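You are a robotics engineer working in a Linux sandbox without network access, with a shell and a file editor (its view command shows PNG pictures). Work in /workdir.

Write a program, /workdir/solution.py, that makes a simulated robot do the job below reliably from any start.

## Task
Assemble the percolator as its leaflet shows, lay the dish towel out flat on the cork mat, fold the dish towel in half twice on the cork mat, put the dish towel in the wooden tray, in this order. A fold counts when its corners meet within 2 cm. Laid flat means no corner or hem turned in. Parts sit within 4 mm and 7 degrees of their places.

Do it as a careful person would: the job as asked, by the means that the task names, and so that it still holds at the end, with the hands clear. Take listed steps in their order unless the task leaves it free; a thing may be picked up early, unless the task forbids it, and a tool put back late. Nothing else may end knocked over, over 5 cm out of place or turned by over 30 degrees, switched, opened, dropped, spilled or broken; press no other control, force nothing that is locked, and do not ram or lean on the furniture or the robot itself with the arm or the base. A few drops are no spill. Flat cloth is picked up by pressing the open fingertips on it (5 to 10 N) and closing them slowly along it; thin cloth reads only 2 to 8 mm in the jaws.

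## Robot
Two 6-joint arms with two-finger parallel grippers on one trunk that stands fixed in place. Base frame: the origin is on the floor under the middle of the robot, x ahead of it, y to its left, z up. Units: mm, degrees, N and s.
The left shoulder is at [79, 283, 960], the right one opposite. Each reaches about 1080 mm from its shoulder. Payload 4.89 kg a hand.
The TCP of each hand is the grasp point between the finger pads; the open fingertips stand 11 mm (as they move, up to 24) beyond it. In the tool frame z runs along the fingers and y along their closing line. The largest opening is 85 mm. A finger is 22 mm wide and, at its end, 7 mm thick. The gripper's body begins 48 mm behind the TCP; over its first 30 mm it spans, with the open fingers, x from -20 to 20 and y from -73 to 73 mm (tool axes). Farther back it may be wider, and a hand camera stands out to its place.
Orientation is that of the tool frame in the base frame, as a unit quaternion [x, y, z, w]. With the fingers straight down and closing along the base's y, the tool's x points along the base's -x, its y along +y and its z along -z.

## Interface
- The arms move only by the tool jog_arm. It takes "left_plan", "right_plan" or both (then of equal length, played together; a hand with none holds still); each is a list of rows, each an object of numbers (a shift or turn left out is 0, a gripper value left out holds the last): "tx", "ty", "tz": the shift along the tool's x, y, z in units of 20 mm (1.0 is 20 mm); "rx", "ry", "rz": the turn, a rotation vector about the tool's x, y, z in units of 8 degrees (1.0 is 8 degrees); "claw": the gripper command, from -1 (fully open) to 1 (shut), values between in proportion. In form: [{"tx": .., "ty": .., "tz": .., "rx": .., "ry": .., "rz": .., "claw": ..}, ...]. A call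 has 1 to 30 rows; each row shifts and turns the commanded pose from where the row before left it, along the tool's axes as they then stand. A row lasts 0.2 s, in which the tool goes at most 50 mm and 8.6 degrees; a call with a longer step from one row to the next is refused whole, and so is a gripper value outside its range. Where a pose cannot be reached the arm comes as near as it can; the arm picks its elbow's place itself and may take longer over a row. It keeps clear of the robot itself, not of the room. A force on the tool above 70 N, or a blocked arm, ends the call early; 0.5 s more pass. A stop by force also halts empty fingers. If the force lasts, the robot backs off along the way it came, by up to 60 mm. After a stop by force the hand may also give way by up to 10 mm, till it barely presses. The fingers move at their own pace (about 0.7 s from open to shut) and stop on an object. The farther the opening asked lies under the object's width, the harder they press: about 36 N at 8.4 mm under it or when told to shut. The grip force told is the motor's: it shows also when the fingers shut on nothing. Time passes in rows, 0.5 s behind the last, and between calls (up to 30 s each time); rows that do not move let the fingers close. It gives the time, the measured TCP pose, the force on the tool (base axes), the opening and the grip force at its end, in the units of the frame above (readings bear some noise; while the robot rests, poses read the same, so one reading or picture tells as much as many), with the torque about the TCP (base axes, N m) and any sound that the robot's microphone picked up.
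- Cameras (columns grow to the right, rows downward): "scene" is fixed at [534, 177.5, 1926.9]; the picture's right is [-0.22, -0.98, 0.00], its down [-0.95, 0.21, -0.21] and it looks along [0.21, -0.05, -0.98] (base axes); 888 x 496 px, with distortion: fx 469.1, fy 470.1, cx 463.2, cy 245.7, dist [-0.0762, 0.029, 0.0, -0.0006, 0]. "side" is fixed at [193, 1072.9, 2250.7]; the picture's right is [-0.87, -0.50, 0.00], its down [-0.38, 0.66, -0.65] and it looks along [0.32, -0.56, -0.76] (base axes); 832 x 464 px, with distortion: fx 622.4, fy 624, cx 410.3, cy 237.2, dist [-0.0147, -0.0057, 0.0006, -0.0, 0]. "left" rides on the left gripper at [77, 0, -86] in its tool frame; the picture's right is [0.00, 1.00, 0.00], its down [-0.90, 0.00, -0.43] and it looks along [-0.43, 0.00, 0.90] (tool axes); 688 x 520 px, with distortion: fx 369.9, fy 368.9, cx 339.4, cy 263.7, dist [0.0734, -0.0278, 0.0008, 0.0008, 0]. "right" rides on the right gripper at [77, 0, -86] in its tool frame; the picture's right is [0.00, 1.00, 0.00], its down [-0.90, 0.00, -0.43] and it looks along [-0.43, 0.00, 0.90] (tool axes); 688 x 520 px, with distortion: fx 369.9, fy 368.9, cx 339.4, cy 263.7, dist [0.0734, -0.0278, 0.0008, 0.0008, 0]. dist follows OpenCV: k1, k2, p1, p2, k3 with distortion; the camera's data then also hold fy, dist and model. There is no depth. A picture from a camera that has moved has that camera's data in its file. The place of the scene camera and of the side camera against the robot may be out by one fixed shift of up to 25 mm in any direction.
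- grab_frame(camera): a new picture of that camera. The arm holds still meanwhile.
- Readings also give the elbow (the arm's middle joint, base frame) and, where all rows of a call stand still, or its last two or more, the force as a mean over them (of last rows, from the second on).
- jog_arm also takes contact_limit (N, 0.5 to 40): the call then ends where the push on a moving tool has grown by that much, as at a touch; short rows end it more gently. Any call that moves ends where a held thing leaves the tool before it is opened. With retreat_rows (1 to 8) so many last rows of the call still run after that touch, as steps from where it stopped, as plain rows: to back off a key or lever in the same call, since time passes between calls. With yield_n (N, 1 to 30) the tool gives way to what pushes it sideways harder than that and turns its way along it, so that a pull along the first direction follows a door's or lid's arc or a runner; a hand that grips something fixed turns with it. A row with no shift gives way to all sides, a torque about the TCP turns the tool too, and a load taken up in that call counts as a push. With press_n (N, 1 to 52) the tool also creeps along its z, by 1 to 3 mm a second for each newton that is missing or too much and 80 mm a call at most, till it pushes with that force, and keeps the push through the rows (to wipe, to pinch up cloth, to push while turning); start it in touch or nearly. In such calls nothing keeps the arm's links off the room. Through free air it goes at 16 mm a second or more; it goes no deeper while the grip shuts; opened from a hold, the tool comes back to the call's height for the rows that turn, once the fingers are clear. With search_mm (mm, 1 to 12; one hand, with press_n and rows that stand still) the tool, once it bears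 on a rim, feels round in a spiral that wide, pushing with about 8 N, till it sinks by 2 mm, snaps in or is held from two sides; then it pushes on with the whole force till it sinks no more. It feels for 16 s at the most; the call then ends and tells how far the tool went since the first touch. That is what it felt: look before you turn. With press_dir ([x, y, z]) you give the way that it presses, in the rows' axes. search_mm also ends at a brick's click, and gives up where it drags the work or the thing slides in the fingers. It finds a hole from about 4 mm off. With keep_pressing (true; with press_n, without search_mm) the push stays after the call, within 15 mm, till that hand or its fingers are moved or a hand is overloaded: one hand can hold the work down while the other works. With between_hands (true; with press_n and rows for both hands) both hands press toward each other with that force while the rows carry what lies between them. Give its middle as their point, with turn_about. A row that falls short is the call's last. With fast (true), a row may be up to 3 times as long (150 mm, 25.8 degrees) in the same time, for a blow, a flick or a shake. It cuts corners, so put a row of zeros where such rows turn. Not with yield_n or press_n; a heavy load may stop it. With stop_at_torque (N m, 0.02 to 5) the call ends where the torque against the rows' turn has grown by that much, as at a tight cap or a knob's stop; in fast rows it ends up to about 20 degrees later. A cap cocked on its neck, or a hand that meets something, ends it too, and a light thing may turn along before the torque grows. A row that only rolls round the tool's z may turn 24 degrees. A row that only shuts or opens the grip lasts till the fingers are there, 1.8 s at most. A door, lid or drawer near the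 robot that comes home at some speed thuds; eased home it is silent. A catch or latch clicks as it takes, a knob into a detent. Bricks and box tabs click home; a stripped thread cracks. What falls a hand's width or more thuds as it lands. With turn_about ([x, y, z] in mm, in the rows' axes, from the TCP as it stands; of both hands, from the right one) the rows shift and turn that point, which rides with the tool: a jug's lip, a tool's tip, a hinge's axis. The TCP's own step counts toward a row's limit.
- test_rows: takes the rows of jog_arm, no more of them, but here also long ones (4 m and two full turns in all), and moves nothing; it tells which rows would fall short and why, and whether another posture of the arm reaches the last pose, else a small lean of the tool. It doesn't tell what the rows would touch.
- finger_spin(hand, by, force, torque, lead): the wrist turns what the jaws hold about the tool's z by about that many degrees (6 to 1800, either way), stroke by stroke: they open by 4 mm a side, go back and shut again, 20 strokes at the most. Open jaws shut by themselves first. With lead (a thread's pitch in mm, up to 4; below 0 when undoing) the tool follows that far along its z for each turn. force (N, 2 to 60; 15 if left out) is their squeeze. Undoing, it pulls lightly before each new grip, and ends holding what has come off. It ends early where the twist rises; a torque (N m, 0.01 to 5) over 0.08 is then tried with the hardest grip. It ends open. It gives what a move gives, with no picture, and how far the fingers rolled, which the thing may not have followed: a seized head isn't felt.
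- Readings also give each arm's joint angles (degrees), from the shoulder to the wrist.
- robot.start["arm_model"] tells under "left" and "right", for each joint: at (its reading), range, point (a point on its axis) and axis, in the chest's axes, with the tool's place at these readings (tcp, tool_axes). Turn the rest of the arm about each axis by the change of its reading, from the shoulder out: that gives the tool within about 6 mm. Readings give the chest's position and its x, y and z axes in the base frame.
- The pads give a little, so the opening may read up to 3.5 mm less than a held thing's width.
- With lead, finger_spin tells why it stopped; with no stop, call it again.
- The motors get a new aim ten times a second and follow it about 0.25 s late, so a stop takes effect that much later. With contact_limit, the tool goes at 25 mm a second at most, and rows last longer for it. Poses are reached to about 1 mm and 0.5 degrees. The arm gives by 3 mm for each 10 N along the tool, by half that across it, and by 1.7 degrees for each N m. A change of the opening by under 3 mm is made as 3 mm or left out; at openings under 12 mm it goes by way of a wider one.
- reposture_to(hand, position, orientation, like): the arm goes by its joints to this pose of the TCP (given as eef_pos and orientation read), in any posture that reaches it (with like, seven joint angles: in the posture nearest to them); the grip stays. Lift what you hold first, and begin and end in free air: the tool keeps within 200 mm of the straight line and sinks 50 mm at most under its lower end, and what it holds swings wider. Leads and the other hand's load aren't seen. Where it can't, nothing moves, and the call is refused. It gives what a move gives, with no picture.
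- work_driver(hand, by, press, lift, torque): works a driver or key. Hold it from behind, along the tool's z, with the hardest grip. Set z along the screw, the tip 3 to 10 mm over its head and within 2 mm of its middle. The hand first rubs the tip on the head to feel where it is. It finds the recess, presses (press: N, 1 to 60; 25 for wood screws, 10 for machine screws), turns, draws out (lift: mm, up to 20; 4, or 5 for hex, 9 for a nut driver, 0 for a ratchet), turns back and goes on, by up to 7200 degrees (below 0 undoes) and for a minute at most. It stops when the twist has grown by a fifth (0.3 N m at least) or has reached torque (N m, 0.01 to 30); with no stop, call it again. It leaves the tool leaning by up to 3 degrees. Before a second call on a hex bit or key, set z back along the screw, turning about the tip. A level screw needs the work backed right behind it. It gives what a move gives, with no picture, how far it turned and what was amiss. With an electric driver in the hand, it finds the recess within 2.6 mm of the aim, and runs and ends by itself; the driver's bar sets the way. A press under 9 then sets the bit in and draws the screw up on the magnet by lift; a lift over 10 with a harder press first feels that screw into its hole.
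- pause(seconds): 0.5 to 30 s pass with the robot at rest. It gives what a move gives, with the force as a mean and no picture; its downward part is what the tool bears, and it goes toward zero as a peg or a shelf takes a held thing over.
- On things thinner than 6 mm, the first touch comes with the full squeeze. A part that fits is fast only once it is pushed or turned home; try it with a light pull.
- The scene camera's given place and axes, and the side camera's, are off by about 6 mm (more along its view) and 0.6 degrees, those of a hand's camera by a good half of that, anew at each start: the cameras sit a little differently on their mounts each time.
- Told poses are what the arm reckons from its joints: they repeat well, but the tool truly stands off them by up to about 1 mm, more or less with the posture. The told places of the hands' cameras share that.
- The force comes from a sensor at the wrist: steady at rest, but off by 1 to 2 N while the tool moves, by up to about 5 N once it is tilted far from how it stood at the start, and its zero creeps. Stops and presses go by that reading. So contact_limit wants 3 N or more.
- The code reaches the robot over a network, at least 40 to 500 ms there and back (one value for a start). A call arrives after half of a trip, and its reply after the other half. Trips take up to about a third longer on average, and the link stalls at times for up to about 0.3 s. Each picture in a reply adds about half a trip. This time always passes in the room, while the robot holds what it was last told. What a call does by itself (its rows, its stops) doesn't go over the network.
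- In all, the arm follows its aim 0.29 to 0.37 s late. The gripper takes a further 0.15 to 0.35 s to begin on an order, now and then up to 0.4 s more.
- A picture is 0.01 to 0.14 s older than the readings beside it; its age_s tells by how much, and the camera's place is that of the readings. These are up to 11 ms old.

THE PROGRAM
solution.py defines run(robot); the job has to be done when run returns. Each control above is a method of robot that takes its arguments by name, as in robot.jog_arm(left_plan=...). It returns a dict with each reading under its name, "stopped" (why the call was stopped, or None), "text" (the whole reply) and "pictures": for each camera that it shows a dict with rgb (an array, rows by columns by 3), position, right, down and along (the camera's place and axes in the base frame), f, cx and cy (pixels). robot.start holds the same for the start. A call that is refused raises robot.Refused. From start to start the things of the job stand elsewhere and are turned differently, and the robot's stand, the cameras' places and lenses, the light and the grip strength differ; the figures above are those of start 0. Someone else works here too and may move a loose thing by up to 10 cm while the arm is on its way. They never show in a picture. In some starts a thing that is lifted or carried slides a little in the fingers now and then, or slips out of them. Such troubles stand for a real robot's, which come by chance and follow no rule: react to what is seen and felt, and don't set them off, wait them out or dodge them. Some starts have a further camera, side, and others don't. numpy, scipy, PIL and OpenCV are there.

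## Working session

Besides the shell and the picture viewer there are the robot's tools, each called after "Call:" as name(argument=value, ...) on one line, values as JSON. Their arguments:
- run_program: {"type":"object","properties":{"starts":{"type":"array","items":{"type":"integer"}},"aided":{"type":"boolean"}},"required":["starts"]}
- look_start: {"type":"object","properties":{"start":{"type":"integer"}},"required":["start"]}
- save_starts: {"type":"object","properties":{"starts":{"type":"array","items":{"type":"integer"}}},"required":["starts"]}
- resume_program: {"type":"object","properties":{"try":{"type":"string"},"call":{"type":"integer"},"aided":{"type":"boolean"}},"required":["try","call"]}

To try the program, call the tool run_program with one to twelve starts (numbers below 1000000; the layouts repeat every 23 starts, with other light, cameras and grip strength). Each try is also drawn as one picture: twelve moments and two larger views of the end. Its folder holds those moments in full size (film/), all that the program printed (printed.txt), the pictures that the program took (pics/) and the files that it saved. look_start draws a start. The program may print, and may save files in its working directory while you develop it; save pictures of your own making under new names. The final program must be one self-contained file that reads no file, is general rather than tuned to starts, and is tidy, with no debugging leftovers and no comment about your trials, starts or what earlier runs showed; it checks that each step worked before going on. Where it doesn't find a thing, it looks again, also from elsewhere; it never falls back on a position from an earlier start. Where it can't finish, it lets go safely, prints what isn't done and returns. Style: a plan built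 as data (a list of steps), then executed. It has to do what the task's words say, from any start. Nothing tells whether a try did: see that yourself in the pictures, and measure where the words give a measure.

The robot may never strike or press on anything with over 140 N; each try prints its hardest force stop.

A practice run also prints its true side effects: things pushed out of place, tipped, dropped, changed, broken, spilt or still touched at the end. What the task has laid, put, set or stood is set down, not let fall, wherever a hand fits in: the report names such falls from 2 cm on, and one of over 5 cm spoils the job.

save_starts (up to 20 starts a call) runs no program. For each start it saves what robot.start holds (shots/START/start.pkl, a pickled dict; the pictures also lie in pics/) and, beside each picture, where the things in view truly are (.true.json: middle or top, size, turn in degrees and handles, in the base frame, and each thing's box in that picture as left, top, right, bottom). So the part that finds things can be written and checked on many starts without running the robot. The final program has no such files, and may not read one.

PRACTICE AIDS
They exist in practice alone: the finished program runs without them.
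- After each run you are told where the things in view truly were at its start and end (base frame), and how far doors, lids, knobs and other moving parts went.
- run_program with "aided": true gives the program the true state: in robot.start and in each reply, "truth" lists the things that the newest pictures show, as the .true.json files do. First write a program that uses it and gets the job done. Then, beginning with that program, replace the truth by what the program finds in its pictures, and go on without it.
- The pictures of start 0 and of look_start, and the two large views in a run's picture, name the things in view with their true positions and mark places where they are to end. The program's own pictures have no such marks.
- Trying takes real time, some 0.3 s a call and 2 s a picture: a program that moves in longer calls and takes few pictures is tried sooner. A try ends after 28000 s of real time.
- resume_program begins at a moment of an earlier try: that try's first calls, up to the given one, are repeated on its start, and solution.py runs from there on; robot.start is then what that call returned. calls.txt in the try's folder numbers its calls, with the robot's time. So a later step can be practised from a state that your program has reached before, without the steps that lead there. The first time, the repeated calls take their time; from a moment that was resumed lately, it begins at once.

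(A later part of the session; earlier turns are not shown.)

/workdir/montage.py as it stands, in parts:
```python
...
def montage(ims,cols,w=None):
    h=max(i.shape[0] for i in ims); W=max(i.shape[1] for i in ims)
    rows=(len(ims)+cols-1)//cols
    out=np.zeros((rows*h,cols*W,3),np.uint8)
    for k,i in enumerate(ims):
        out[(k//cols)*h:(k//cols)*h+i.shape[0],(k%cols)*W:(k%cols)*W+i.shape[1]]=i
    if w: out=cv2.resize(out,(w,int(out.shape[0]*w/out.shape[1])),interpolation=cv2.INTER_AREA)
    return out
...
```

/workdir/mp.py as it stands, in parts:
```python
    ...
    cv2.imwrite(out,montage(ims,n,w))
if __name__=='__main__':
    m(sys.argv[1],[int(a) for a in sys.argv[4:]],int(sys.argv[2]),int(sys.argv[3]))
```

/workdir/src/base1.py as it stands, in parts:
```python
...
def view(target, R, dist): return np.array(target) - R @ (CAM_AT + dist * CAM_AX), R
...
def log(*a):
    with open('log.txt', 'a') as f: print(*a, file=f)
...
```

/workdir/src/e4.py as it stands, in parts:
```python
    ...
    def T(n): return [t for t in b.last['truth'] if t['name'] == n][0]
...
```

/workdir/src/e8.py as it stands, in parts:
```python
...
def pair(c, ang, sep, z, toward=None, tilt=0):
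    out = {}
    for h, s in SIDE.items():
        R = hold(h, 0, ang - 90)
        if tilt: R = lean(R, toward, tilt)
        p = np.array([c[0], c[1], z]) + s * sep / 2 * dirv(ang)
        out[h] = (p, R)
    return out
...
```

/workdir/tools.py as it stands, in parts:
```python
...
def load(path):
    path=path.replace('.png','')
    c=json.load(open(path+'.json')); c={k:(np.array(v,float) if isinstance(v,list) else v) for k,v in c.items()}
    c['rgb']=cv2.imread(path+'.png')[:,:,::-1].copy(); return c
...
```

View /workdir/v/m.png

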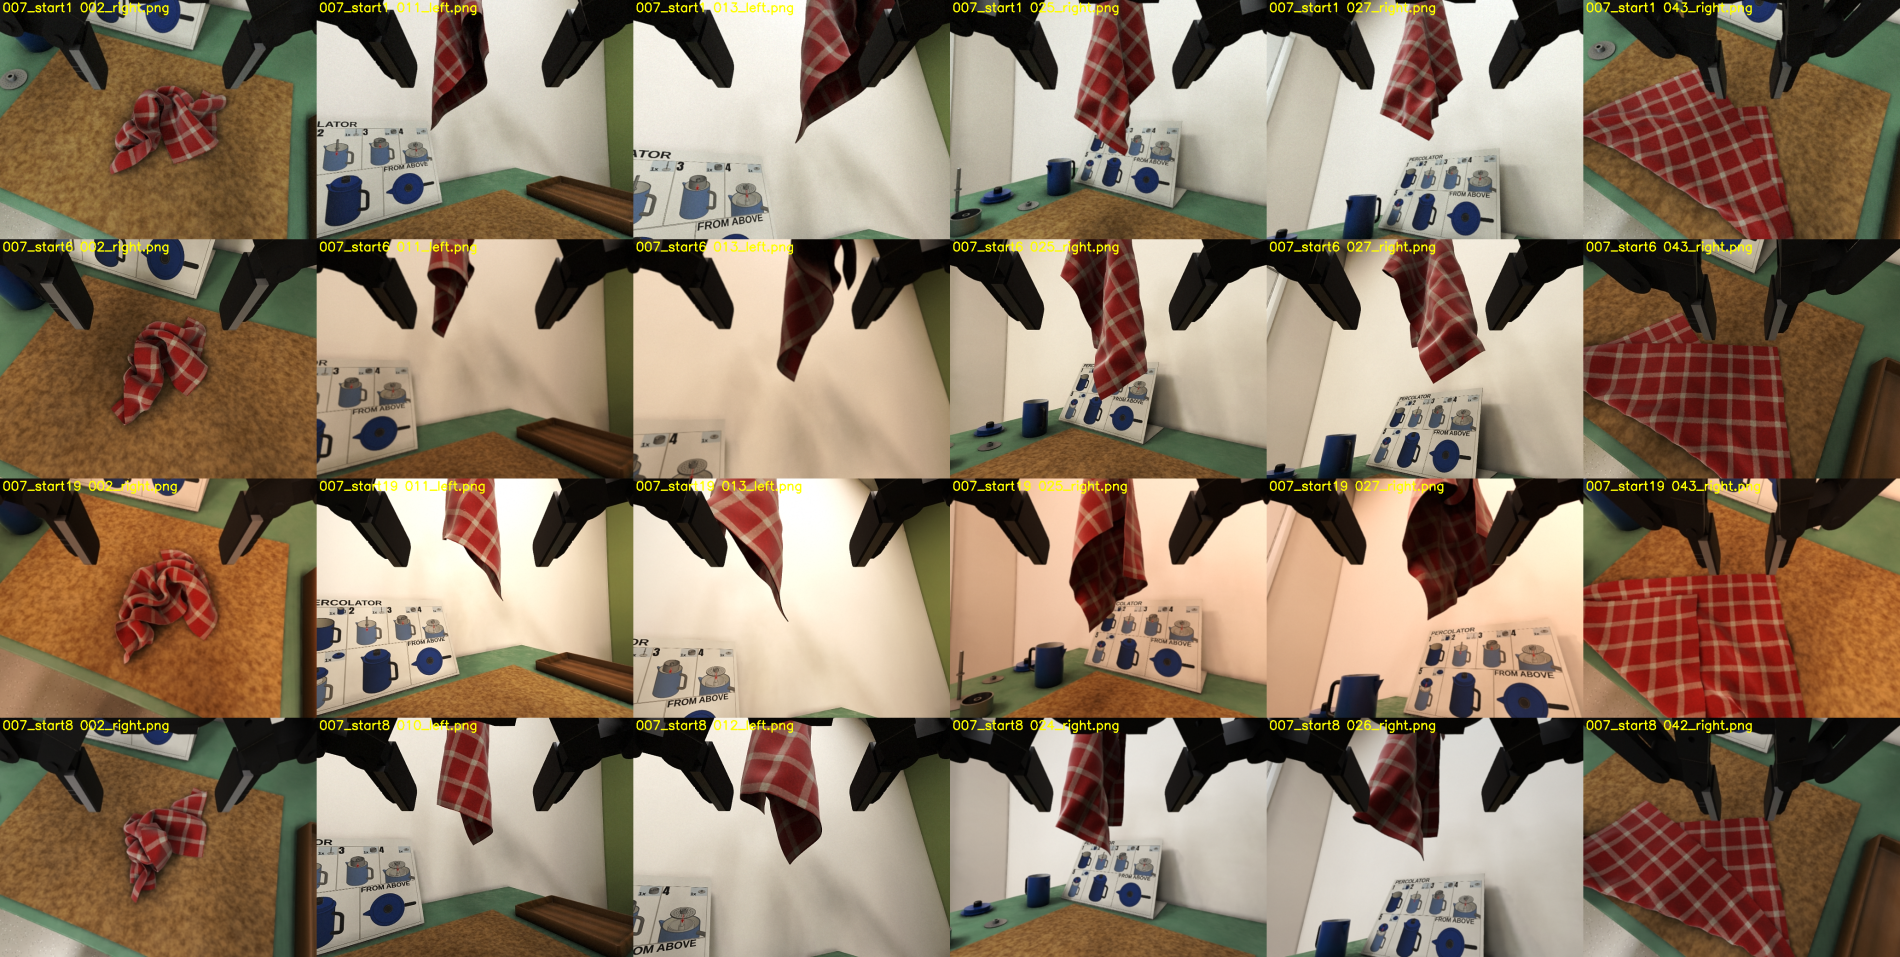

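```bash
cd /workdir; cat src/e4.py; ls runs/006_start1/pics/*.png | tr '\n' ' ' | sed 's#runs/006_start1/pics/##g'; echo; cat runs/006_start1/pics/002_left.json; python3 - <<'E'
import pickle,numpy as np
from scipy.spatial.transform import Rotation as Rot
for n in range(0,40,3):
    s=pickle.load(open(f'shots/{n}/start.pkl','rb')); o=[]
    for h in ('left','right'):
        c=s['pictures'][h]; R=Rot.from_quat(s[h+'_orientation']).as_matrix(); p=np.array(s[h+'_eef_pos'])
        o+=[np.round(R.T@(np.array(c['position'])-p)).tolist(), np.round(R.T@c['along'],2).tolist(), c['rgb'].shape[:2], round(c['f']), round(c['cx']),round(c['cy'])]
    print(n,*o, s['chest position'], list(s['pictures']))
E
```

```text
CAM_AT = np.array([77., 0, -86]); CAM_AX = np.array([-0.431, 0, 0.902])
def view(target, R, dist): return np.array(target) - R @ (CAM_AT + dist * CAM_AX), R
def run(robot):
    print('wall', time.time())
    b = Bot(robot)
    def T(n): return [t for t in b.last['truth'] if t['name'] == n][0]
    mat = np.array(T('cork mat')['top'])
    for yaw, pitch, d in [(0, 15, 330), (55, 0, 270), (0, -22, 270), (-55, 0, 270)]:
        b.move(left=view(mat + [-60, 190, 0], down(yaw, pitch), d), right=view(mat + [-60, -190, 0], down(yaw, pitch), d))
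        b.pic('left'); b.pic('right')
    b.move(left=view(mat + [-80, 420, 0], down(0, 12), 400), right=([550, -350, 1000], down()))
    b.pic('left')
    b.move(left=view(mat + [70, 420, 0], down(0, 12), 400))
    b.pic('left')
    pot = T('coffee pot'); a = np.radians(pot['yaw']); c = np.array(pot['centre'])
    pc = c[:2] - 11.5 * np.array([np.cos(a), np.sin(a)])
    b.move(left=view([pc[0], pc[1], 855], down(0, 0), 170)); b.pic('left')
    for name, w, depth, seat in [('pump stem', 7, 12, 871), ('coffee basket', 13, 12, 850), ('spreader plate', 15, 8, 862), ('coffee pot lid', 23, 12, 887)]:
        t = T(name); c = np.array(t['centre']); top = t['foot_top_z'][1]
        b.move(left=([c[0], c[1], 920], down(), w + 14))
        b.move(left=([c[0] + 10, c[1], top + 24 + 25], down())); b.pic('left')
        c = np.array(T(name)['centre'])
        b.move(left=([c[0], c[1], top + 24 + 10], down()))
        b.move(left=([c[0], c[1], top + 23 - depth], down()), opts=dict(contact_limit=6))
        b.grip(left=0 if w < 9 else w - 8)
        b.pic('left')
        h = top - 740
        b.move(left=([c[0], c[1], 885 + h + 23 - depth], down()))
        print(T(name))
        b.move(left=([pc[0], pc[1], 885 + h + 23 - depth], down()))
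        b.pic('left')
        if name == 'pump stem':
            b.move(left=([pc[0], pc[1], 862 + h + 23 - depth], down())); b.pic('left')
        b.move(left=([pc[0], pc[1], seat + 23 - depth - 6], down()), opts=dict(contact_limit=4))
        print(T(name))
        b.grip(left=w + 10)
        b.move(left=([pc[0], pc[1], 935], down()))
        b.pic('left')
        print(T(name), T('coffee pot'))
        if name == 'pump stem': pc = np.array(T(name)['centre'][:2])
    print('wall', time.time())
000_left.png 000_right.png 000_scene.png 000_side.png 002_left.png 003_right.png 005_left.png 006_right.png 009_left.png 010_right.png 012_left.png 013_right.png 015_left.png 018_left.png 020_left.png 023_left.png 028_left.png 032_left.png 034_left.png 039_left.png 043_left.png 048_left.png 051_left.png 056_left.png 059_left.png 064_left.png 068_left.png 072_left.png 076_left.png 081_left.png 084_left.png 089_left.png 
{"position": [690.2, 178.7, 1068.2], "right": [0.0012, 1.0, 0.0037], "down": [0.9826, -0.0019, 0.1859], "along": [0.1859, 0.0035, -0.9826], "f": 369.9, "cx": 339.4, "cy": 263.7, "fy": 368.9, "dist": [0.0734, -0.0278, 0.0008, 0.0008, 0], "model": "radial", "age_s": 0.049}0 [77.0, 0.0, -86.0] [-0.43, -0.0, 0.9] (520, 688) 370 339 264 [78.0, 1.0, -86.0] [-0.43, -0.0, 0.9] (520, 688) 370 339 264 [0.1, 0.1, 959.9] ['scene', 'right', 'left', 'side']
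3 [76.0, -0.0, -86.0] [-0.43, -0.0, 0.9] (520, 688) 370 339 264 [76.0, -0.0, -86.0] [-0.43, 0.0, 0.9] (520, 688) 370 339 264 [-0.0, -0.1, 960.0] ['scene', 'right', 'left', 'side']
6 [76.0, 0.0, -86.0] [-0.43, 0.0, 0.9] (520, 688) 370 339 264 [76.0, 1.0, -86.0] [-0.43, 0.0, 0.9] (520, 688) 370 339 264 [0.1, -0.1, 960.0] ['scene', 'right', 'left', 'side']
9 [77.0, 1.0, -86.0] [-0.43, 0.0, 0.9] (520, 688) 370 339 264 [77.0, 1.0, -86.0] [-0.43, -0.0, 0.9] (520, 688) 370 339 264 [0.1, -0.1, 960.0] ['scene', 'right', 'left', 'side']
12 [78.0, 0.0, -86.0] [-0.43, 0.0, 0.9] (520, 688) 370 339 264 [77.0, 0.0, -86.0] [-0.43, 0.0, 0.9] (520, 688) 370 339 264 [0.1, 0.0, 960.0] ['scene', 'right', 'left', 'side']
15 [76.0, 0.0, -86.0] [-0.43, -0.0, 0.9] (520, 688) 370 339 264 [76.0, 1.0, -86.0] [-0.43, -0.0, 0.9] (520, 688) 370 339 264 [0.1, -0.1, 960.0] ['scene', 'right', 'left', 'side']
18 [76.0, -0.0, -87.0] [-0.43, 0.0, 0.9] (520, 688) 370 339 264 [77.0, -1.0, -85.0] [-0.43, 0.0, 0.9] (520, 688) 370 339 264 [-0.1, 0.0, 960.0] ['scene', 'right', 'left', 'side']
21 [77.0, 1.0, -86.0] [-0.43, -0.0, 0.9] (520, 688) 370 339 264 [77.0, 0.0, -86.0] [-0.43, 0.0, 0.9] (520, 688) 370 339 264 [0.0, -0.1, 960.0] ['scene', 'right', 'left', 'side']
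24 [76.0, 1.0, -86.0] [-0.43, 0.0, 0.9] (520, 688) 370 339 264 [76.0, 1.0, -86.0] [-0.43, -0.0, 0.9] (520, 688) 370 339 264 [0.0, 0.0, 959.8] ['scene', 'right', 'left', 'side']
27 [77.0, -1.0, -86.0] [-0.43, 0.0, 0.9] (520, 688) 370 339 264 [77.0, -1.0, -85.0] [-0.43, 0.0, 0.9] (520, 688) 370 339 264 [-0.0, 0.0, 960.0] ['scene', 'right', 'left', 'side']
30 [77.0, 1.0, -86.0] [-0.43, 0.0, 0.9] (520, 688) 370 339 264 [77.0, 1.0, -86.0] [-0.43, 0.0, 0.9] (520, 688) 370 339 264 [-0.1, -0.1, 960.0] ['scene', 'right', 'left', 'side']
33 [78.0, 0.0, -86.0] [-0.43, 0.0, 0.9] (520, 688) 370 339 264 [77.0, 0.0, -86.0] [-0.43, 0.0, 0.9] (520, 688) 370 339 264 [-0.0, -0.1, 959.9] ['scene', 'right', 'left', 'side']
36 [76.0, 0.0, -86.0] [-0.43, -0.0, 0.9] (520, 688) 370 339 264 [76.0, -0.0, -86.0] [-0.43, -0.0, 0.9] (520, 688) 370 339 264 [0.1, 0.1, 960.1] ['scene', 'right', 'left', 'side']
39 [76.0, 0.0, -86.0] [-0.43, -0.0, 0.9] (520, 688) 370 339 264 [76.0, 0.0, -86.0] [-0.43, -0.0, 0.9] (520, 688) 370 339 264 [0.0, -0.1, 960.0] ['scene', 'right', 'left', 'side']
```

```bash
mkdir -p /workdir/p && cd /workdir && cat > p/00_head.py <<'E'
"""Assembles the percolator, then spreads the dish towel, folds it twice and puts it in the tray.

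All lengths are in mm and all angles in degrees, in the robot's base frame.
"""
from dataclasses import dataclass
from itertools import combinations, permutations

import cv2
import numpy as np
from scipy import ndimage
from scipy.optimize import least_squares
from scipy.spatial.transform import Rotation, Slerp

SIDE = {"left": 1, "right": -1}
OTHER = {"left": "right", "right": "left"}
UP = np.array([0.0, 0.0, 1.0])


class Trouble(Exception):
    """A step did not come out as it should."""


# ---------------------------------------------------------------- geometry

def unit(v):
    v = np.asarray(v, float)
    return v / np.linalg.norm(v)


def heading(angle):
    """The level unit vector at this angle from the base's x."""
    return np.array([np.cos(np.radians(angle)), np.sin(np.radians(angle)), 0.0])


def angle_of(v):
    return float(np.degrees(np.arctan2(v[1], v[0])))


def wrap(angle, period=360):
    return (angle + period / 2) % period - period / 2


def at(point, z):
    return np.array([point[0], point[1], z], float)


def gap(a, b):
    """The distance of two points as seen from above."""
    return float(np.hypot(a[0] - b[0], a[1] - b[1]))


def turn(axis, angle):
    return Rotation.from_rotvec(unit(axis) * angle, degrees=True).as_matrix()


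def down(yaw=0.0):
    """Fingers straight down; at yaw 0 they close along y and the camera is on the robot's side."""
    return turn(UP, yaw) @ np.diag([-1.0, 1.0, -1.0])


def lean(frame, toward, angle):
    """The tool frame tipped so that the wrist moves toward this bearing."""
    return turn(np.cross(UP, heading(toward)), angle) @ frame


def ahead(yaw, tilt):
    """Fingers raised by tilt from straight down toward the bearing yaw, the camera above them."""
    return lean(down(yaw), yaw + 180, tilt)

E
cat > p/10_shot.py <<'E'

# ---------------------------------------------------------------- pictures

CAMERA_PLACE = np.array([77.0, 0.0, -86.0])
CAMERA_AXIS = np.array([-0.431, 0.0, 0.902])
CAMERA_FRAME = np.stack([[0.0, 1.0, 0.0], np.cross(CAMERA_AXIS, [0, 1, 0]), CAMERA_AXIS], axis=1)


def viewpoint(target, frame, distance):
    """The tool pose that has the target in the middle of the hand camera's picture."""
    return np.asarray(target, float) - frame @ (CAMERA_PLACE + distance * CAMERA_AXIS), frame


class Grid:
    """A level raster about a middle: rows run along x, columns along y."""

    def __init__(self, middle, half_x, half_y, step):
        self.step = step
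        self.origin = np.array([middle[0] - half_x, middle[1] - half_y], float)
        self.shape = (int(2 * half_x / step) + 1, int(2 * half_y / step) + 1)
        self.xy = self.place(np.stack(np.indices(self.shape), axis=-1))

    def place(self, cell):
        return self.origin + np.asarray(cell, float) * self.step

    def cell(self, point):
        return (np.asarray(point, float)[..., :2] - self.origin) / self.step

    def points(self, z):
        return np.dstack([self.xy, np.full(self.shape, float(z))])

    def read(self, layer, points):
        cells = np.moveaxis(self.cell(points), -1, 0)
        return ndimage.map_coordinates(layer.astype(np.float32), cells, order=1)

    def disc(self, radius):
        size = 2 * max(1, int(round(radius / self.step))) + 1
        return cv2.getStructuringElement(cv2.MORPH_ELLIPSE, (size, size))


class Shot:
    """A hand camera's picture; mount is that camera's measured turn (degrees) and shift (mm)."""

    def __init__(self, picture, hand, opening, mount):
        self.hand, self.mount = hand, mount
        self.rgb = np.asarray(picture["rgb"], np.float32)
        self.told_place = np.array(picture["position"], float)
        axes = np.stack([picture[name] for name in ("right", "down", "along")], axis=1)
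        self.told_frame = Rotation.from_matrix(axes).as_matrix()
        self.focal = np.array([picture["f"], picture.get("fy", picture["f"])], float)
        self.middle = np.array([picture["cx"], picture["cy"]], float)
        self.distortion = np.array(picture.get("dist", np.zeros(5)), float)
        self.tool_frame = self.told_frame @ CAMERA_FRAME.T
        self.tool_place = self.told_place - self.tool_frame @ CAMERA_PLACE
        self.free = self.clear_of_fingers(opening)

    def pose(self, mount=None):
        mount = self.mount if mount is None else mount
        frame = self.told_frame @ Rotation.from_rotvec(mount[:3], degrees=True).as_matrix()
        return self.told_place + self.told_frame @ mount[3:], frame

    def project(self, points):
        place, frame = self.pose()
        local = (np.asarray(points, float) - place) @ frame
        depth = np.maximum(local[..., 2], 1e-3)
        x, y = np.clip(local[..., 0] / depth, -1.5, 1.5), np.clip(local[..., 1] / depth, -1.5, 1.5)
        k1, k2, p1, p2, k3 = self.distortion
        r = x * x + y * y
        radial = 1 + r * (k1 + r * (k2 + r * k3))
        bent = np.stack([x * radial + 2 * p1 * x * y + p2 * (r + 2 * x * x),
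                         y * radial + 2 * p2 * x * y + p1 * (r + 2 * y * y)], axis=-1)
        return self.middle + self.focal * bent

    def rays(self, pixels):
        """The base-frame directions in which these pixels (column, row) look."""
        bent = (np.asarray(pixels, float).reshape(-1, 1, 2) - self.middle) / self.focal
        flat = cv2.undistortPoints(bent, np.eye(3), self.distortion).reshape(-1, 2)
        rays = np.column_stack([flat, np.ones(len(flat))]) @ self.pose()[1].T
        return rays / np.linalg.norm(rays, axis=1, keepdims=True)

    def clear_of_fingers(self, opening):
        """Marks the pixels that the hand's own fingers leave free."""
        free = np.ones(self.rgb.shape[:2], np.uint8)
        inner, tip = opening / 2 - 3, 28 - 13 * (opening / 85) ** 2
        for sign in (1, -1):
            for corners in ([(inner, tip), (inner + 19, tip), (inner + 29, -22), (inner, -22)],
                            [(inner, -18), (inner + 36, -18), (80, -70), (0, -70), (0, -50)]):
                box = np.array([[x, sign * y, z] for y, z in corners for x in (-18, 18)])
                pixels = self.project(self.tool_place + box @ self.tool_frame.T)
                cv2.fillConvexPoly(free, cv2.convexHull(pixels.astype(np.int32)), 0)
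        return free

    def sample(self, points):
        """The colours at a 2D array of points, and which of them are in view."""
        pixels = self.project(points).astype(np.float32)
        colours = cv2.remap(self.rgb, pixels, None, cv2.INTER_LINEAR)
        return colours, cv2.remap(self.free, pixels, None, cv2.INTER_NEAREST) > 0


def tints(colours):
    """Log red/green and log green/blue: shade cancels out and a colour cast only shifts them."""
    logs = np.log(colours + 6)
    return logs[..., 0] - logs[..., 1], logs[..., 1] - logs[..., 2]

E
cat > dev.py <<'E'
import json, glob, cv2, numpy as np, importlib, sys
def build(parts=None):
    src = ''.join(open(f).read() for f in sorted(glob.glob('/workdir/p/*.py')))
    ns = {'__name__': 'sol'}; import types; m = types.ModuleType('sol'); sys.modules['sol'] = m
    open('/tmp/sol_dev.py', 'w').write(src); exec(compile(src, '/tmp/sol_dev.py', 'exec'), m.__dict__); return m
S = build()
def shot(path, opening=85, mount=None):
    path = path.replace('.png', ''); c = json.load(open(path + '.json')); c['rgb'] = cv2.imread(path + '.png')[:, :, ::-1]
    return S.Shot(c, path.split('_')[-1], opening, np.zeros(6) if mount is None else mount)
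def pics(run, cam=''): return sorted(glob.glob(f'/workdir/runs/{run}/pics/*{cam}.png'))
def show(ims, n, w=1900, out='/workdir/v/m.png'):
    from montage import montage
    ims = [np.clip(i if i.ndim == 3 else np.dstack([i] * 3), 0, 255).astype(np.uint8)[:, :, ::-1].copy() for i in ims]
    H = max(i.shape[0] for i in ims); W = max(i.shape[1] for i in ims)
    ims = [cv2.copyMakeBorder(i, 0, H - i.shape[0], 0, W - i.shape[1], 0) for i in ims]
    cv2.imwrite(out, montage(ims, n, w))
E
python3 - <<'E'
from dev import *
ims=[]
for f,w in [(pics('006_start1','left')[1],85),(pics('006_start6','right')[1],85),(pics('006_start19','left')[2],85),(pics('013_start3','right')[0],40),(pics('013_start3','left')[1],2),(pics('006_start22','left')[8],21)]:
    s=shot(f,w); i=s.rgb.copy(); i[s.free==0]=i[s.free==0]*.7+[0,70,70]; ims.append(i[::-1,::-1])
show(ims,3,1500)
E
```

```text
(no output)
```

View /workdir/v/m.png

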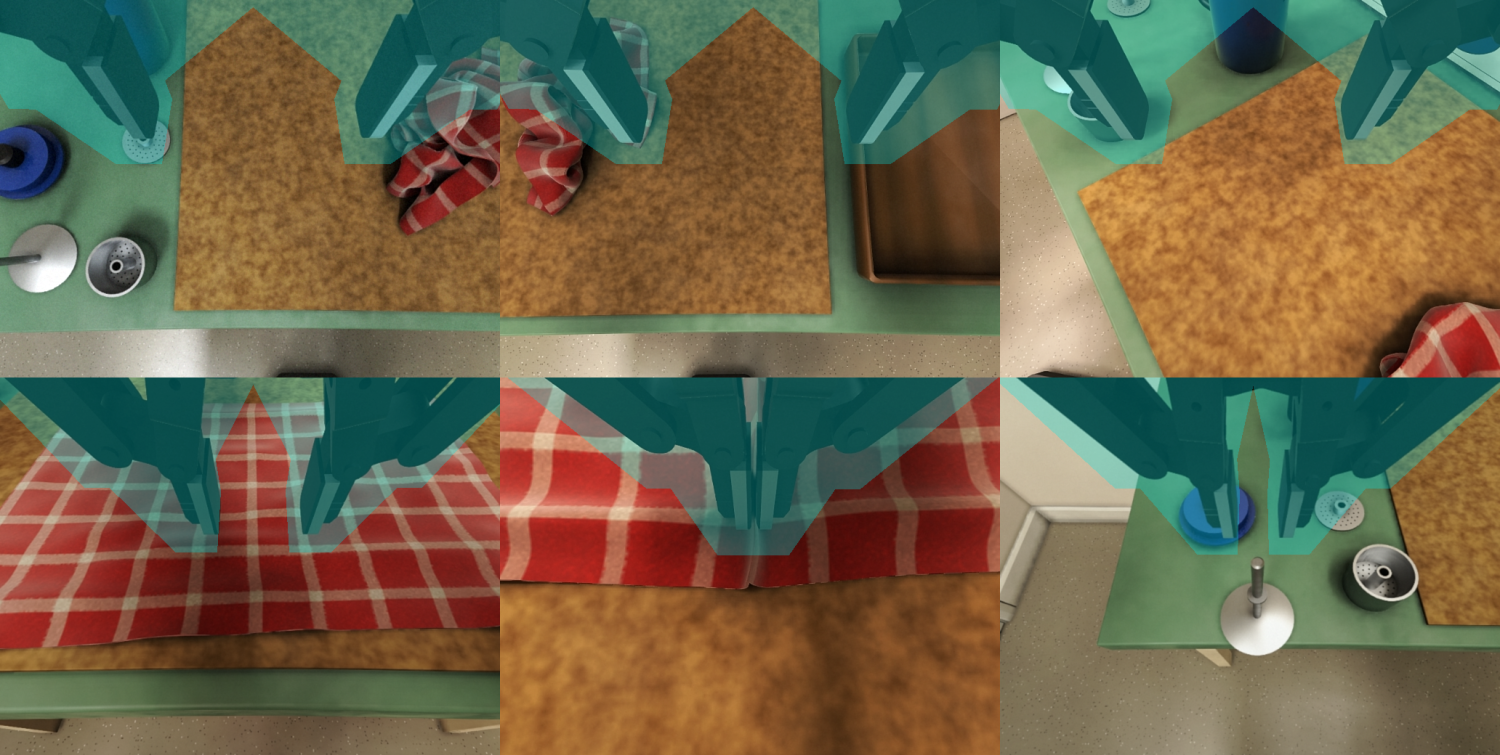

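```bash
cd /workdir; python3 - <<'E'
s=open('p/10_shot.py').read()
s=s.replace("""[(inner, tip), (inner + 19, tip), (inner + 29, -22), (inner, -22)],
                            [(inner, -18), (inner + 36, -18), (80, -70), (0, -70), (0, -50)]):""","""[(inner, tip), (inner + 16, tip), (inner + 23, -22), (inner, -22)],
                            [(inner, -20), (inner + 31, -20), (66, -70), (inner / 3, -70)]):""").replace("for x in (-18, 18)","for x in (-15, 15)")
open('p/10_shot.py','w').write(s)
E
python3 - <<'E'
from dev import *
np.set_printoptions(precision=2,suppress=True,linewidth=200)
rows=[]
for n in range(40):
    T={}
    for f in glob.glob(f'shots/{n}/pics/*.true.json'):
        for t in json.load(open(f)): T[t['name']]=t
    my=T['cork mat']['top'][1]
    for h in ('left','right'):
        s=shot(glob.glob(f'shots/{n}/pics/*{h}.png')[0])
        def reg(c,hx,hy,z):
            g=S.Grid(c,hx,hy,3); col,ok=s.sample(g.points(z)); return col[ok]
        mat=reg([810,my],185,265,744)
        if len(mat)<2000: continue
        a,b=S.tints(mat); m=np.array([np.median(a),np.median(b)])
        cork=(b>m[1]-.3)&(a<m[0]+.4)
        tab=reg([595,my],6,270,740); ta,tb=S.tints(tab)
        red=a>m[0]+.6
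        tr=reg([790,my-423],100,80,746); 
        o=[n,h=='left',*m,np.median(mat[:,1]),np.percentile(b[cork],1)-m[1],np.percentile(a[cork],.5)-m[0],np.percentile(a[cork],99.5)-m[0]]
        o+=[np.median(ta)-m[0],np.median(tb)-m[1]] if len(tab)>50 else [np.nan]*2
        o+=[np.median(a[red])-m[0],np.median(b[red])-m[1]] if red.sum()>100 else [np.nan]*2
        o+=[np.median(S.tints(tr)[0])-m[0],np.median(S.tints(tr)[1])-m[1],np.median(tr[:,1])/np.median(mat[:,1])] if len(tr)>500 else [np.nan]*3
        rows.append(o)
R=np.array(rows,float)
for i,k in enumerate('n left corkRG corkGB corkG lowGB lowRG hiRG tabRG tabGB redRG redGB trayRG trayGB trayG'.split()): print(k,np.nanpercentile(R[:,i],[0,10,50,90,100]))
ims=[]
for f in [pics('011_start3','left')[12],pics('007_start19','right')[7],pics('007_start6','right')[7],pics('007_start1','right')[7]]:
    s=shot(f,35); a,b=S.tints(cv2.GaussianBlur(s.rgb,(0,0),1)); ims+=[s.rgb[::-1,::-1],(a*130+60)[::-1,::-1],(b*170+40)[::-1,::-1]]
show(ims,6,1900)
E
```

```text
Traceback (most recent call last):
  File "<stdin>", line 7, in <module>
TypeError: string indices must be integers, not 'str'
```

View /workdir/v/m.png

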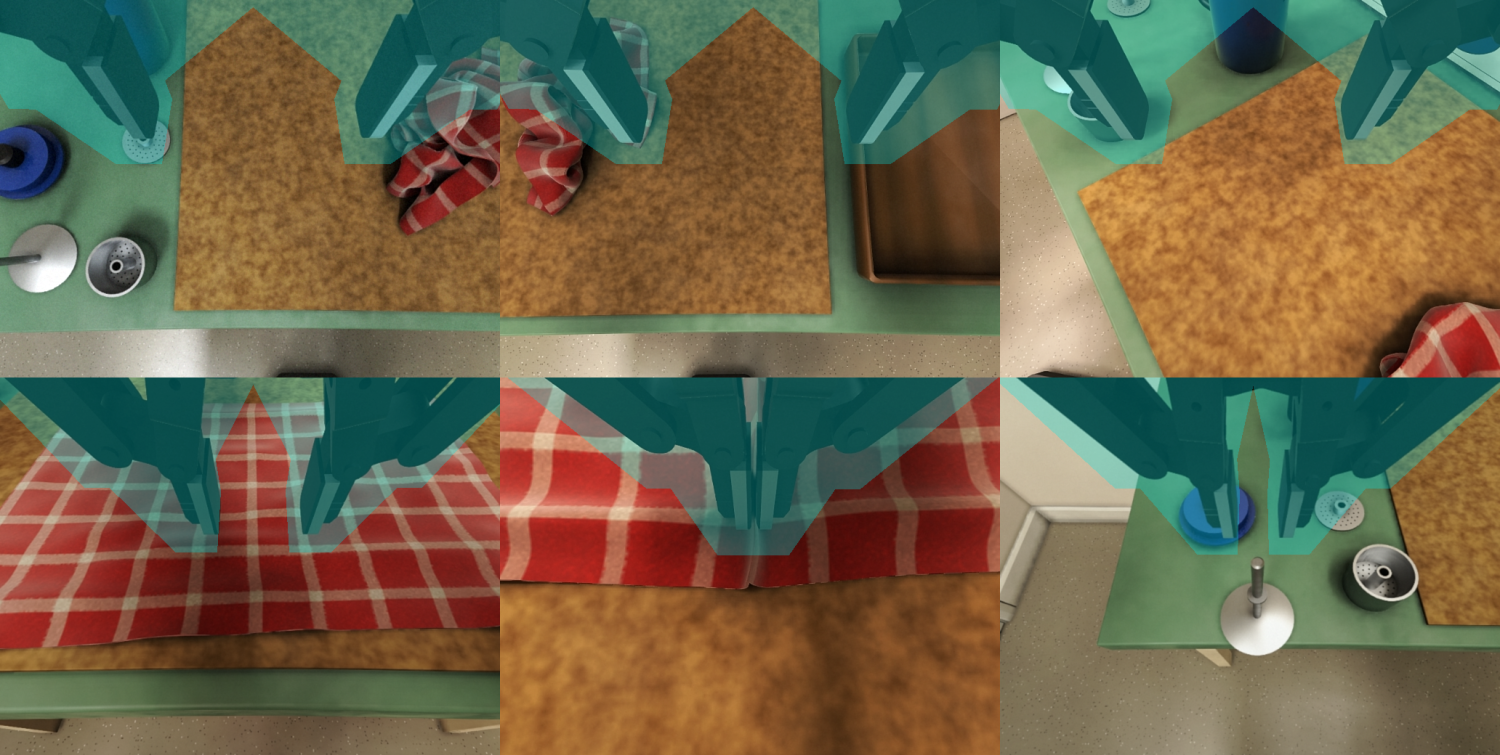

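```bash
cd /workdir; cat >> dev.py <<'E'
def truth(n):
    T = {}
    for f in glob.glob(f'/workdir/shots/{n}/pics/*.true.json'):
        d = json.load(open(f)); d = d if isinstance(d, list) else d['things']
        for t in d: T[t['name']] = t
    return T
np.set_printoptions(precision=2, suppress=True, linewidth=200)
E
python3 - <<'E'
from dev import *
rows=[]
for n in range(40):
    T=truth(n)
    my=T['cork mat']['top'][1]
    for h in ('left','right'):
        s=shot(glob.glob(f'shots/{n}/pics/*{h}.png')[0])
        def reg(c,hx,hy,z):
            g=S.Grid(c,hx,hy,3); col,ok=s.sample(g.points(z)); return col[ok]
        mat=reg([810,my],185,265,744)
        if len(mat)<2000: continue
        a,b=S.tints(mat); m=np.array([np.median(a),np.median(b)])
        cork=(b>m[1]-.3)&(a<m[0]+.4)
        tab=reg([595,my],6,270,740); ta,tb=S.tints(tab)
        red=a>m[0]+.6
        tr=reg([790,my-423],100,80,746); 
        o=[n,h=='left',*m,np.median(mat[:,1]),np.percentile(b[cork],1)-m[1],np.percentile(a[cork],.5)-m[0],np.percentile(a[cork],99.5)-m[0]]
        o+=[np.median(ta)-m[0],np.median(tb)-m[1]] if len(tab)>50 else [np.nan]*2
        o+=[np.median(a[red])-m[0],np.median(b[red])-m[1]] if red.sum()>100 else [np.nan]*2
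        o+=[np.median(S.tints(tr)[0])-m[0],np.median(S.tints(tr)[1])-m[1],np.median(tr[:,1])/np.median(mat[:,1])] if len(tr)>500 else [np.nan]*3
        rows.append(o)
R=np.array(rows,float)
for i,k in enumerate('n left corkRG corkGB corkG lowGB lowRG hiRG tabRG tabGB redRG redGB trayRG trayGB trayG'.split()): print(k,np.nanpercentile(R[:,i],[0,10,50,90,100]))
ims=[]
for f in [pics('011_start3','left')[12],pics('007_start19','right')[7],pics('007_start6','right')[7],pics('007_start1','right')[7]]:
    s=shot(f,35); a,b=S.tints(cv2.GaussianBlur(s.rgb,(0,0),1)); ims+=[s.rgb[::-1,::-1],(a*130+60)[::-1,::-1],(b*170+40)[::-1,::-1]]
show(ims,6,1900)
E
```

```text
n [ 0.   3.8 19.  35.  39. ]
left [0. 0. 0. 1. 1.]
corkRG [0.22 0.31 0.37 0.41 0.51]
corkGB [0.48 0.54 0.61 0.68 0.75]
corkG [ 62.97  73.49  91.89 111.12 126.64]
lowGB [-0.22 -0.17 -0.14 -0.1  -0.07]
lowRG [-0.11 -0.1  -0.08 -0.06 -0.04]
hiRG [0.05 0.07 0.1  0.16 0.21]
tabRG [-0.63 -0.62 -0.6  -0.54 -0.29]
tabGB [-0.37 -0.33 -0.29 -0.27 -0.25]
redRG [0.76 0.83 0.89 0.97 1.08]
redGB [-0.52 -0.5  -0.48 -0.45 -0.43]
trayRG [0.04 0.05 0.07 0.1  0.12]
trayGB [-0.12 -0.1  -0.08 -0.07 -0.05]
trayG [0.66 0.67 0.71 0.74 0.8 ]
```

View /workdir/v/m.png

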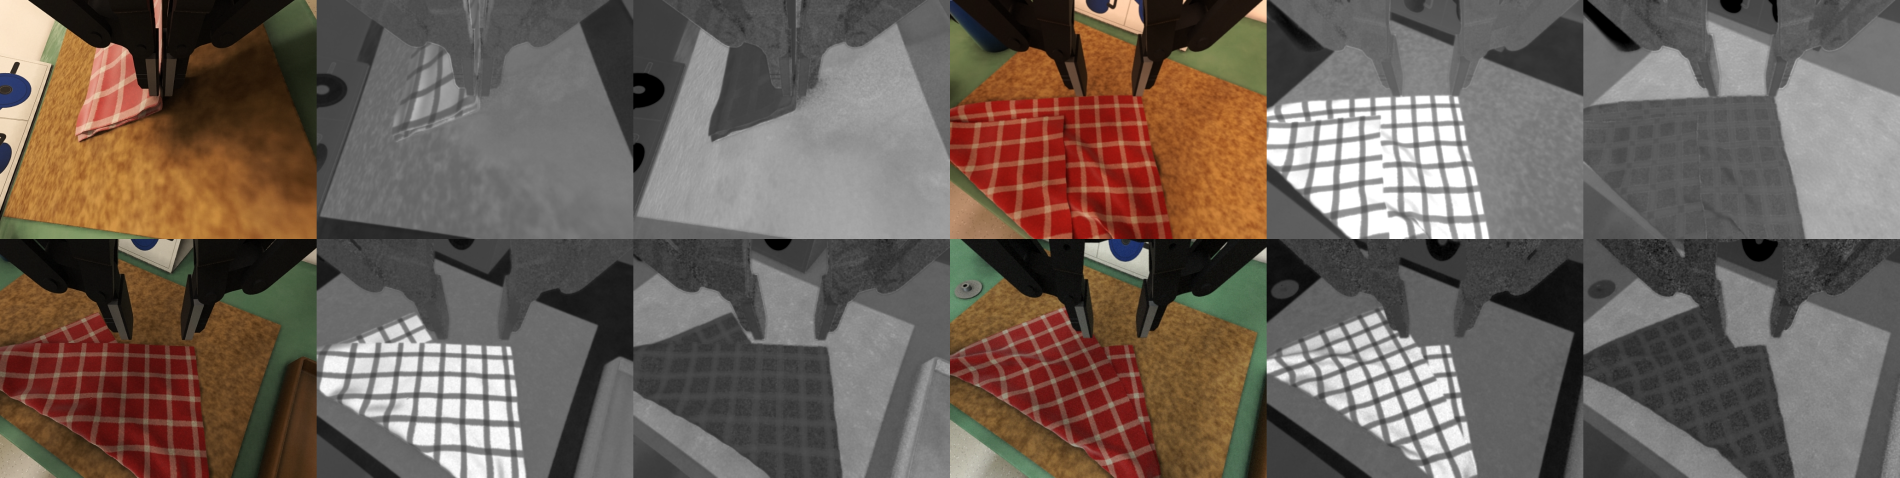

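```bash
cd /workdir; python3 - <<'E'
s=open('p/10_shot.py').read()
s=s.replace('''    return logs[..., 0] - logs[..., 1], logs[..., 1] - logs[..., 2]
''','''    return logs[..., 0] - logs[..., 1], logs[..., 1] - logs[..., 2]


def cork_tints(shot):
    """The tints of the brown surfaces in a picture, to which all colours are referred."""
    red, yellow = tints(cv2.blur(shot.rgb, (5, 5)))
    brown = (shot.free > 0) & (yellow > 0.4) & (red > 0.12) & (red < 0.7)
    if brown.sum() < 1500:
        return 0.37, 0.61
    return float(np.median(red[brown])), float(np.median(yellow[brown]))


class Layers:
    """A picture as seen from straight above, true to scale at one height."""

    def __init__(self, shot, grid, z):
        self.colours, self.seen = shot.sample(grid.points(z))
        red, yellow = tints(cv2.GaussianBlur(self.colours, (0, 0), 0.9 / grid.step))
        cork_red, cork_yellow = cork_tints(shot)
        self.red, self.yellow = red - cork_red, yellow - cork_yellow
        self.brown = self.seen & (self.yellow > -0.22) & (np.abs(self.red) < 0.28)
        self.green = self.seen & (self.red < -0.36) & (self.yellow > -0.55)
        self.grey = np.log(self.colours.mean(axis=2) + 6)


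def mosaic(shots, grid, z):
    """Layers of several pictures joined: each place is taken from the steepest view of it."""
    views = [Layers(shot, grid, z) for shot in shots]
    offs = []
    for shot, view in zip(shots, views):
        inside = cv2.erode(view.seen.astype(np.uint8), grid.disc(3)) > 0
        place = shot.pose()[0]
        offs.append(np.where(inside, np.linalg.norm(grid.xy - place[:2], axis=2) / (place[2] - z), np.inf))
    best, joined = np.argmin(offs, axis=0), views[0]
    for name in ("red", "yellow", "brown", "green", "grey"):
        setattr(joined, name, np.choose(best, [getattr(view, name) for view in views]))
    joined.seen = np.isfinite(np.min(offs, axis=0))
    for mask in (joined.brown, joined.green):
        mask &= joined.seen
    return joined


def peak(score):
    """The place of a score map's maximum, to a fraction of a cell; None if it lies on the border."""
    i, j = np.unravel_index(np.argmax(score), score.shape)
    if i in (0, score.shape[0] - 1) or j in (0, score.shape[1] - 1):
        return None
    lines = (score[i - 1:i + 2, j], score[i, j - 1:j + 2])
    return np.array([i, j]) + [0.5 * (a - c) / min(a - 2 * b + c, -1e-9) for a, b, c in lines]


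# ---------------------------------------------------------------- camera calibration

def grain(shot, grid, z):
    """The cork's grain from above, and where the picture shows cork."""
    view = Layers(shot, grid, z)
    fine, coarse = (cv2.GaussianBlur(view.grey, (0, 0), s / grid.step) for s in (max(1.0, grid.step), 6))
    return fine - coarse, cv2.erode(view.brown.astype(np.uint8), grid.disc(6)) > 0


def cork_height(first, second, middle):
    """The height at which the cork's grain agrees best in two pictures, and how well."""
    grid = Grid(middle, 300, 420, 2.0)
    best = (0.0, None)
    for z in np.arange(620.0, 880.0, 3.0):
        (a, a_ok), (b, b_ok) = grain(first, grid, z), grain(second, grid, z)
        both = a_ok & b_ok
        if both.sum() > 3000:
            best = max(best, (float(np.corrcoef(a[both], b[both])[0, 1]), z), key=lambda pair: pair[0])
    return best[1], best[0]


def match_grain(shots, grid, z, reach):
    """Places on the cork that two pictures share, as (picture, picture, ray, ray) in camera axes."""
    half, search = int(20 / grid.step), int(reach / grid.step)
    views = [grain(shot, grid, z) for shot in shots]
    whole = [cv2.erode(ok.astype(np.uint8), np.ones((2 * half + 1,) * 2, np.uint8)) > 0 for _, ok in views]
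    matches = []
    for a, b in combinations(range(len(shots)), 2):
        found = []
        for i in range(half + search, grid.shape[0] - half - search, 2 * half):
            for j in range(half + search, grid.shape[1] - half - search, 2 * half):
                if whole[a][i, j] and whole[b][i, j]:
                    patch = views[a][0][i - half:i + half + 1, j - half:j + half + 1]
                    wide = half + search
                    area = views[b][0][i - wide:i + wide + 1, j - wide:j + wide + 1]
                    score = cv2.matchTemplate(area, patch, cv2.TM_CCOEFF_NORMED)
                    place = peak(score)
                    if place is not None and score.max() > 0.65:
                        found.append([grid.place([i, j]), grid.place(np.add([i, j], place - search))])
        if len(found) >= 4:
            ends = np.concatenate([found, np.full((len(found), 2, 1), z)], axis=2)
            rays = [(ends[:, k] - shots[n].pose()[0]) @ shots[n].pose()[1] for k, n in enumerate((a, b))]
            matches.append((shots[a], shots[b], *rays))
    return matches


def calibrate(shots, mounts, middle, z):
    """Fits both hand cameras' mounts (in place) and the mat's height to the cork's grain."""
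    grid = Grid(middle, 230, 310, 0.8)

    def on_cork(shot, rays, values):
        place, frame = shot.pose(values[:6] if shot.hand == "left" else values[6:12])
        rays = rays @ frame.T
        return place[:2] + rays[:, :2] * (values[12] - place[2]) / rays[:, 2:]

    def misfit(values, matches):
        apart = [(on_cork(a, rays_a, values) - on_cork(b, rays_b, values)).ravel()
                 for a, b, rays_a, rays_b in matches]
        return np.concatenate(apart + [values[:12] / np.tile([0.5] * 3 + [4.0] * 3, 2)])

    for reach in (16, 4):
        matches = match_grain(shots, grid, z, reach)
        if sum(len(match[2]) for match in matches) < 40:
            raise Trouble("the hand cameras could not be calibrated on the cork")
        start = np.concatenate([mounts["left"], mounts["right"], [z]])
        fit = least_squares(misfit, start, args=(matches,), loss="soft_l1", f_scale=0.7)
        mounts["left"][:], mounts["right"][:], z = fit.x[:6], fit.x[6:12], float(fit.x[12])
        note("calibrate", fit.x.round(2), len(fit.fun) // 2, np.percentile(np.abs(fit.fun), [50, 90]).round(2))
    return z


# ---------------------------------------------------------------- mat and tray

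def find_rectangle(view, grid, size, inside, outside):
    """The middle and bearing at which a rectangle has 'inside' within its edges and 'outside' round them."""
    evidence = (inside.astype(np.float32) - outside.astype(np.float32))
    reach = int((np.hypot(*size) / 2 + 16) / grid.step)
    padded = cv2.copyMakeBorder(evidence, reach, reach, reach, reach, cv2.BORDER_CONSTANT, value=0)
    offsets = (np.stack(np.indices((2 * reach + 1,) * 2), axis=-1) - reach) * grid.step

    def best_at(angle):
        beyond = np.maximum(np.abs(offsets @ heading(angle)[:2]) - size[0] / 2,
                            np.abs(offsets @ heading(angle + 90)[:2]) - size[1] / 2)
        template = np.clip(-beyond / grid.step, -1, 1) * (np.abs(beyond) < 12)
        score = cv2.matchTemplate(padded, template.astype(np.float32), cv2.TM_CCORR)
        place = peak(score)
        if place is None:
            return 0.0, None, angle
        return score.max() / np.abs(template).sum(), grid.place(place), angle

    coarse = max((best_at(angle) for angle in np.arange(-45, 46, 3.0)), key=lambda found: found[0])
    return max((best_at(coarse[2] + more) for more in np.arange(-2, 2.1, 0.5)), key=lambda found: found[0])
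''')
open('p/10_shot.py','w').write(s)
open('p/01_note.py','w').write('''
def note(*a):
    import sys
    if 'dev' in sys.modules: print(*a)
    else:
        with open('log.txt', 'a') as f: print(*a, file=f)

''')
E
python3 - <<'E'
from dev import *
import time
for r,my in (('006_start1',-10),('006_start6',90),('006_start19',-110),('006_start22',-110)):
    M=dict(left=np.zeros(6),right=np.zeros(6))
    sh=[shot(f,85,M[h]) for h in M for f in pics(r,h)[1:5]]
    t=time.time(); z,q=S.cork_height(sh[0],sh[2],[780,0]); print(z,q,time.time()-t)
    t=time.time(); z=S.calibrate(sh,M,[810,my],z); print(time.time()-t)
    g=S.Grid([800,0],300,480,2); v=S.mosaic(sh,g,z); print(S.find_rectangle(v,g,(400,560),v.brown,v.green),time.time()-t)
E
```

```text
743.0 0.7056700702601537 3.0243477821350098
calibrate [  0.23   0.11   0.18   1.57   0.72   6.63  -0.1    0.12   0.15   3.64  -0.48  -3.42 743.8 ] 245 [0.14 0.36]
calibrate [  0.23   0.1    0.22   1.61   0.7    6.12  -0.08   0.13   0.09   3.6   -0.43  -3.55 743.75] 263 [0.14 0.36]
1.0671491622924805
(np.float64(0.9333334350585938), array([810.85, -10.97]), np.float64(0.0)) 1.494832992553711
746.0 0.6458281442929809 2.221904993057251
calibrate [ -0.08   0.23   0.08  -0.63  -0.07   1.37  -0.05  -0.39  -0.09  -1.39   2.8    3.84 744.2 ] 279 [0.19 0.41]
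calibrate [ -0.07   0.23   0.05  -0.67  -0.06   0.86  -0.05  -0.41  -0.16  -1.32   2.81   4.16 744.13] 303 [0.19 0.41]
1.118206262588501
(np.float64(0.9723959350585938), array([810.44,  90.47]), np.float64(0.0)) 1.5401740074157715
746.0 0.6940919934913413 2.297057628631592
calibrate [  0.07   0.27  -0.1   -4.59   0.27   4.74  -0.16  -0.11   0.32   0.28  -1.56  -4.76 744.21] 240 [0.19 0.37]
calibrate [  0.08   0.26  -0.08  -4.57   0.31   4.32  -0.12  -0.1    0.28   0.22  -1.42  -5.24 744.17] 244 [0.21 0.39]
0.9486451148986816
(np.float64(0.8964583333333334), array([ 809.72, -112.12]), np.float64(0.0)) 1.3472788333892822
743.0 0.7184516986706271 2.1532177925109863
calibrate [ -0.25   0.11   0.25   2.86  -0.38 -11.36  -0.08  -0.18   0.     1.    -0.3    0.07 744.1 ] 254 [0.12 0.26]
calibrate [ -0.24   0.13   0.24   2.75  -0.29 -11.88  -0.08  -0.18   0.01   1.01  -0.31   0.16 744.11] 288 [0.12 0.27]
1.0395920276641846
(np.float64(0.9160416666666666), array([ 810.59, -110.86]), np.float64(0.0)) 1.4614462852478027
```

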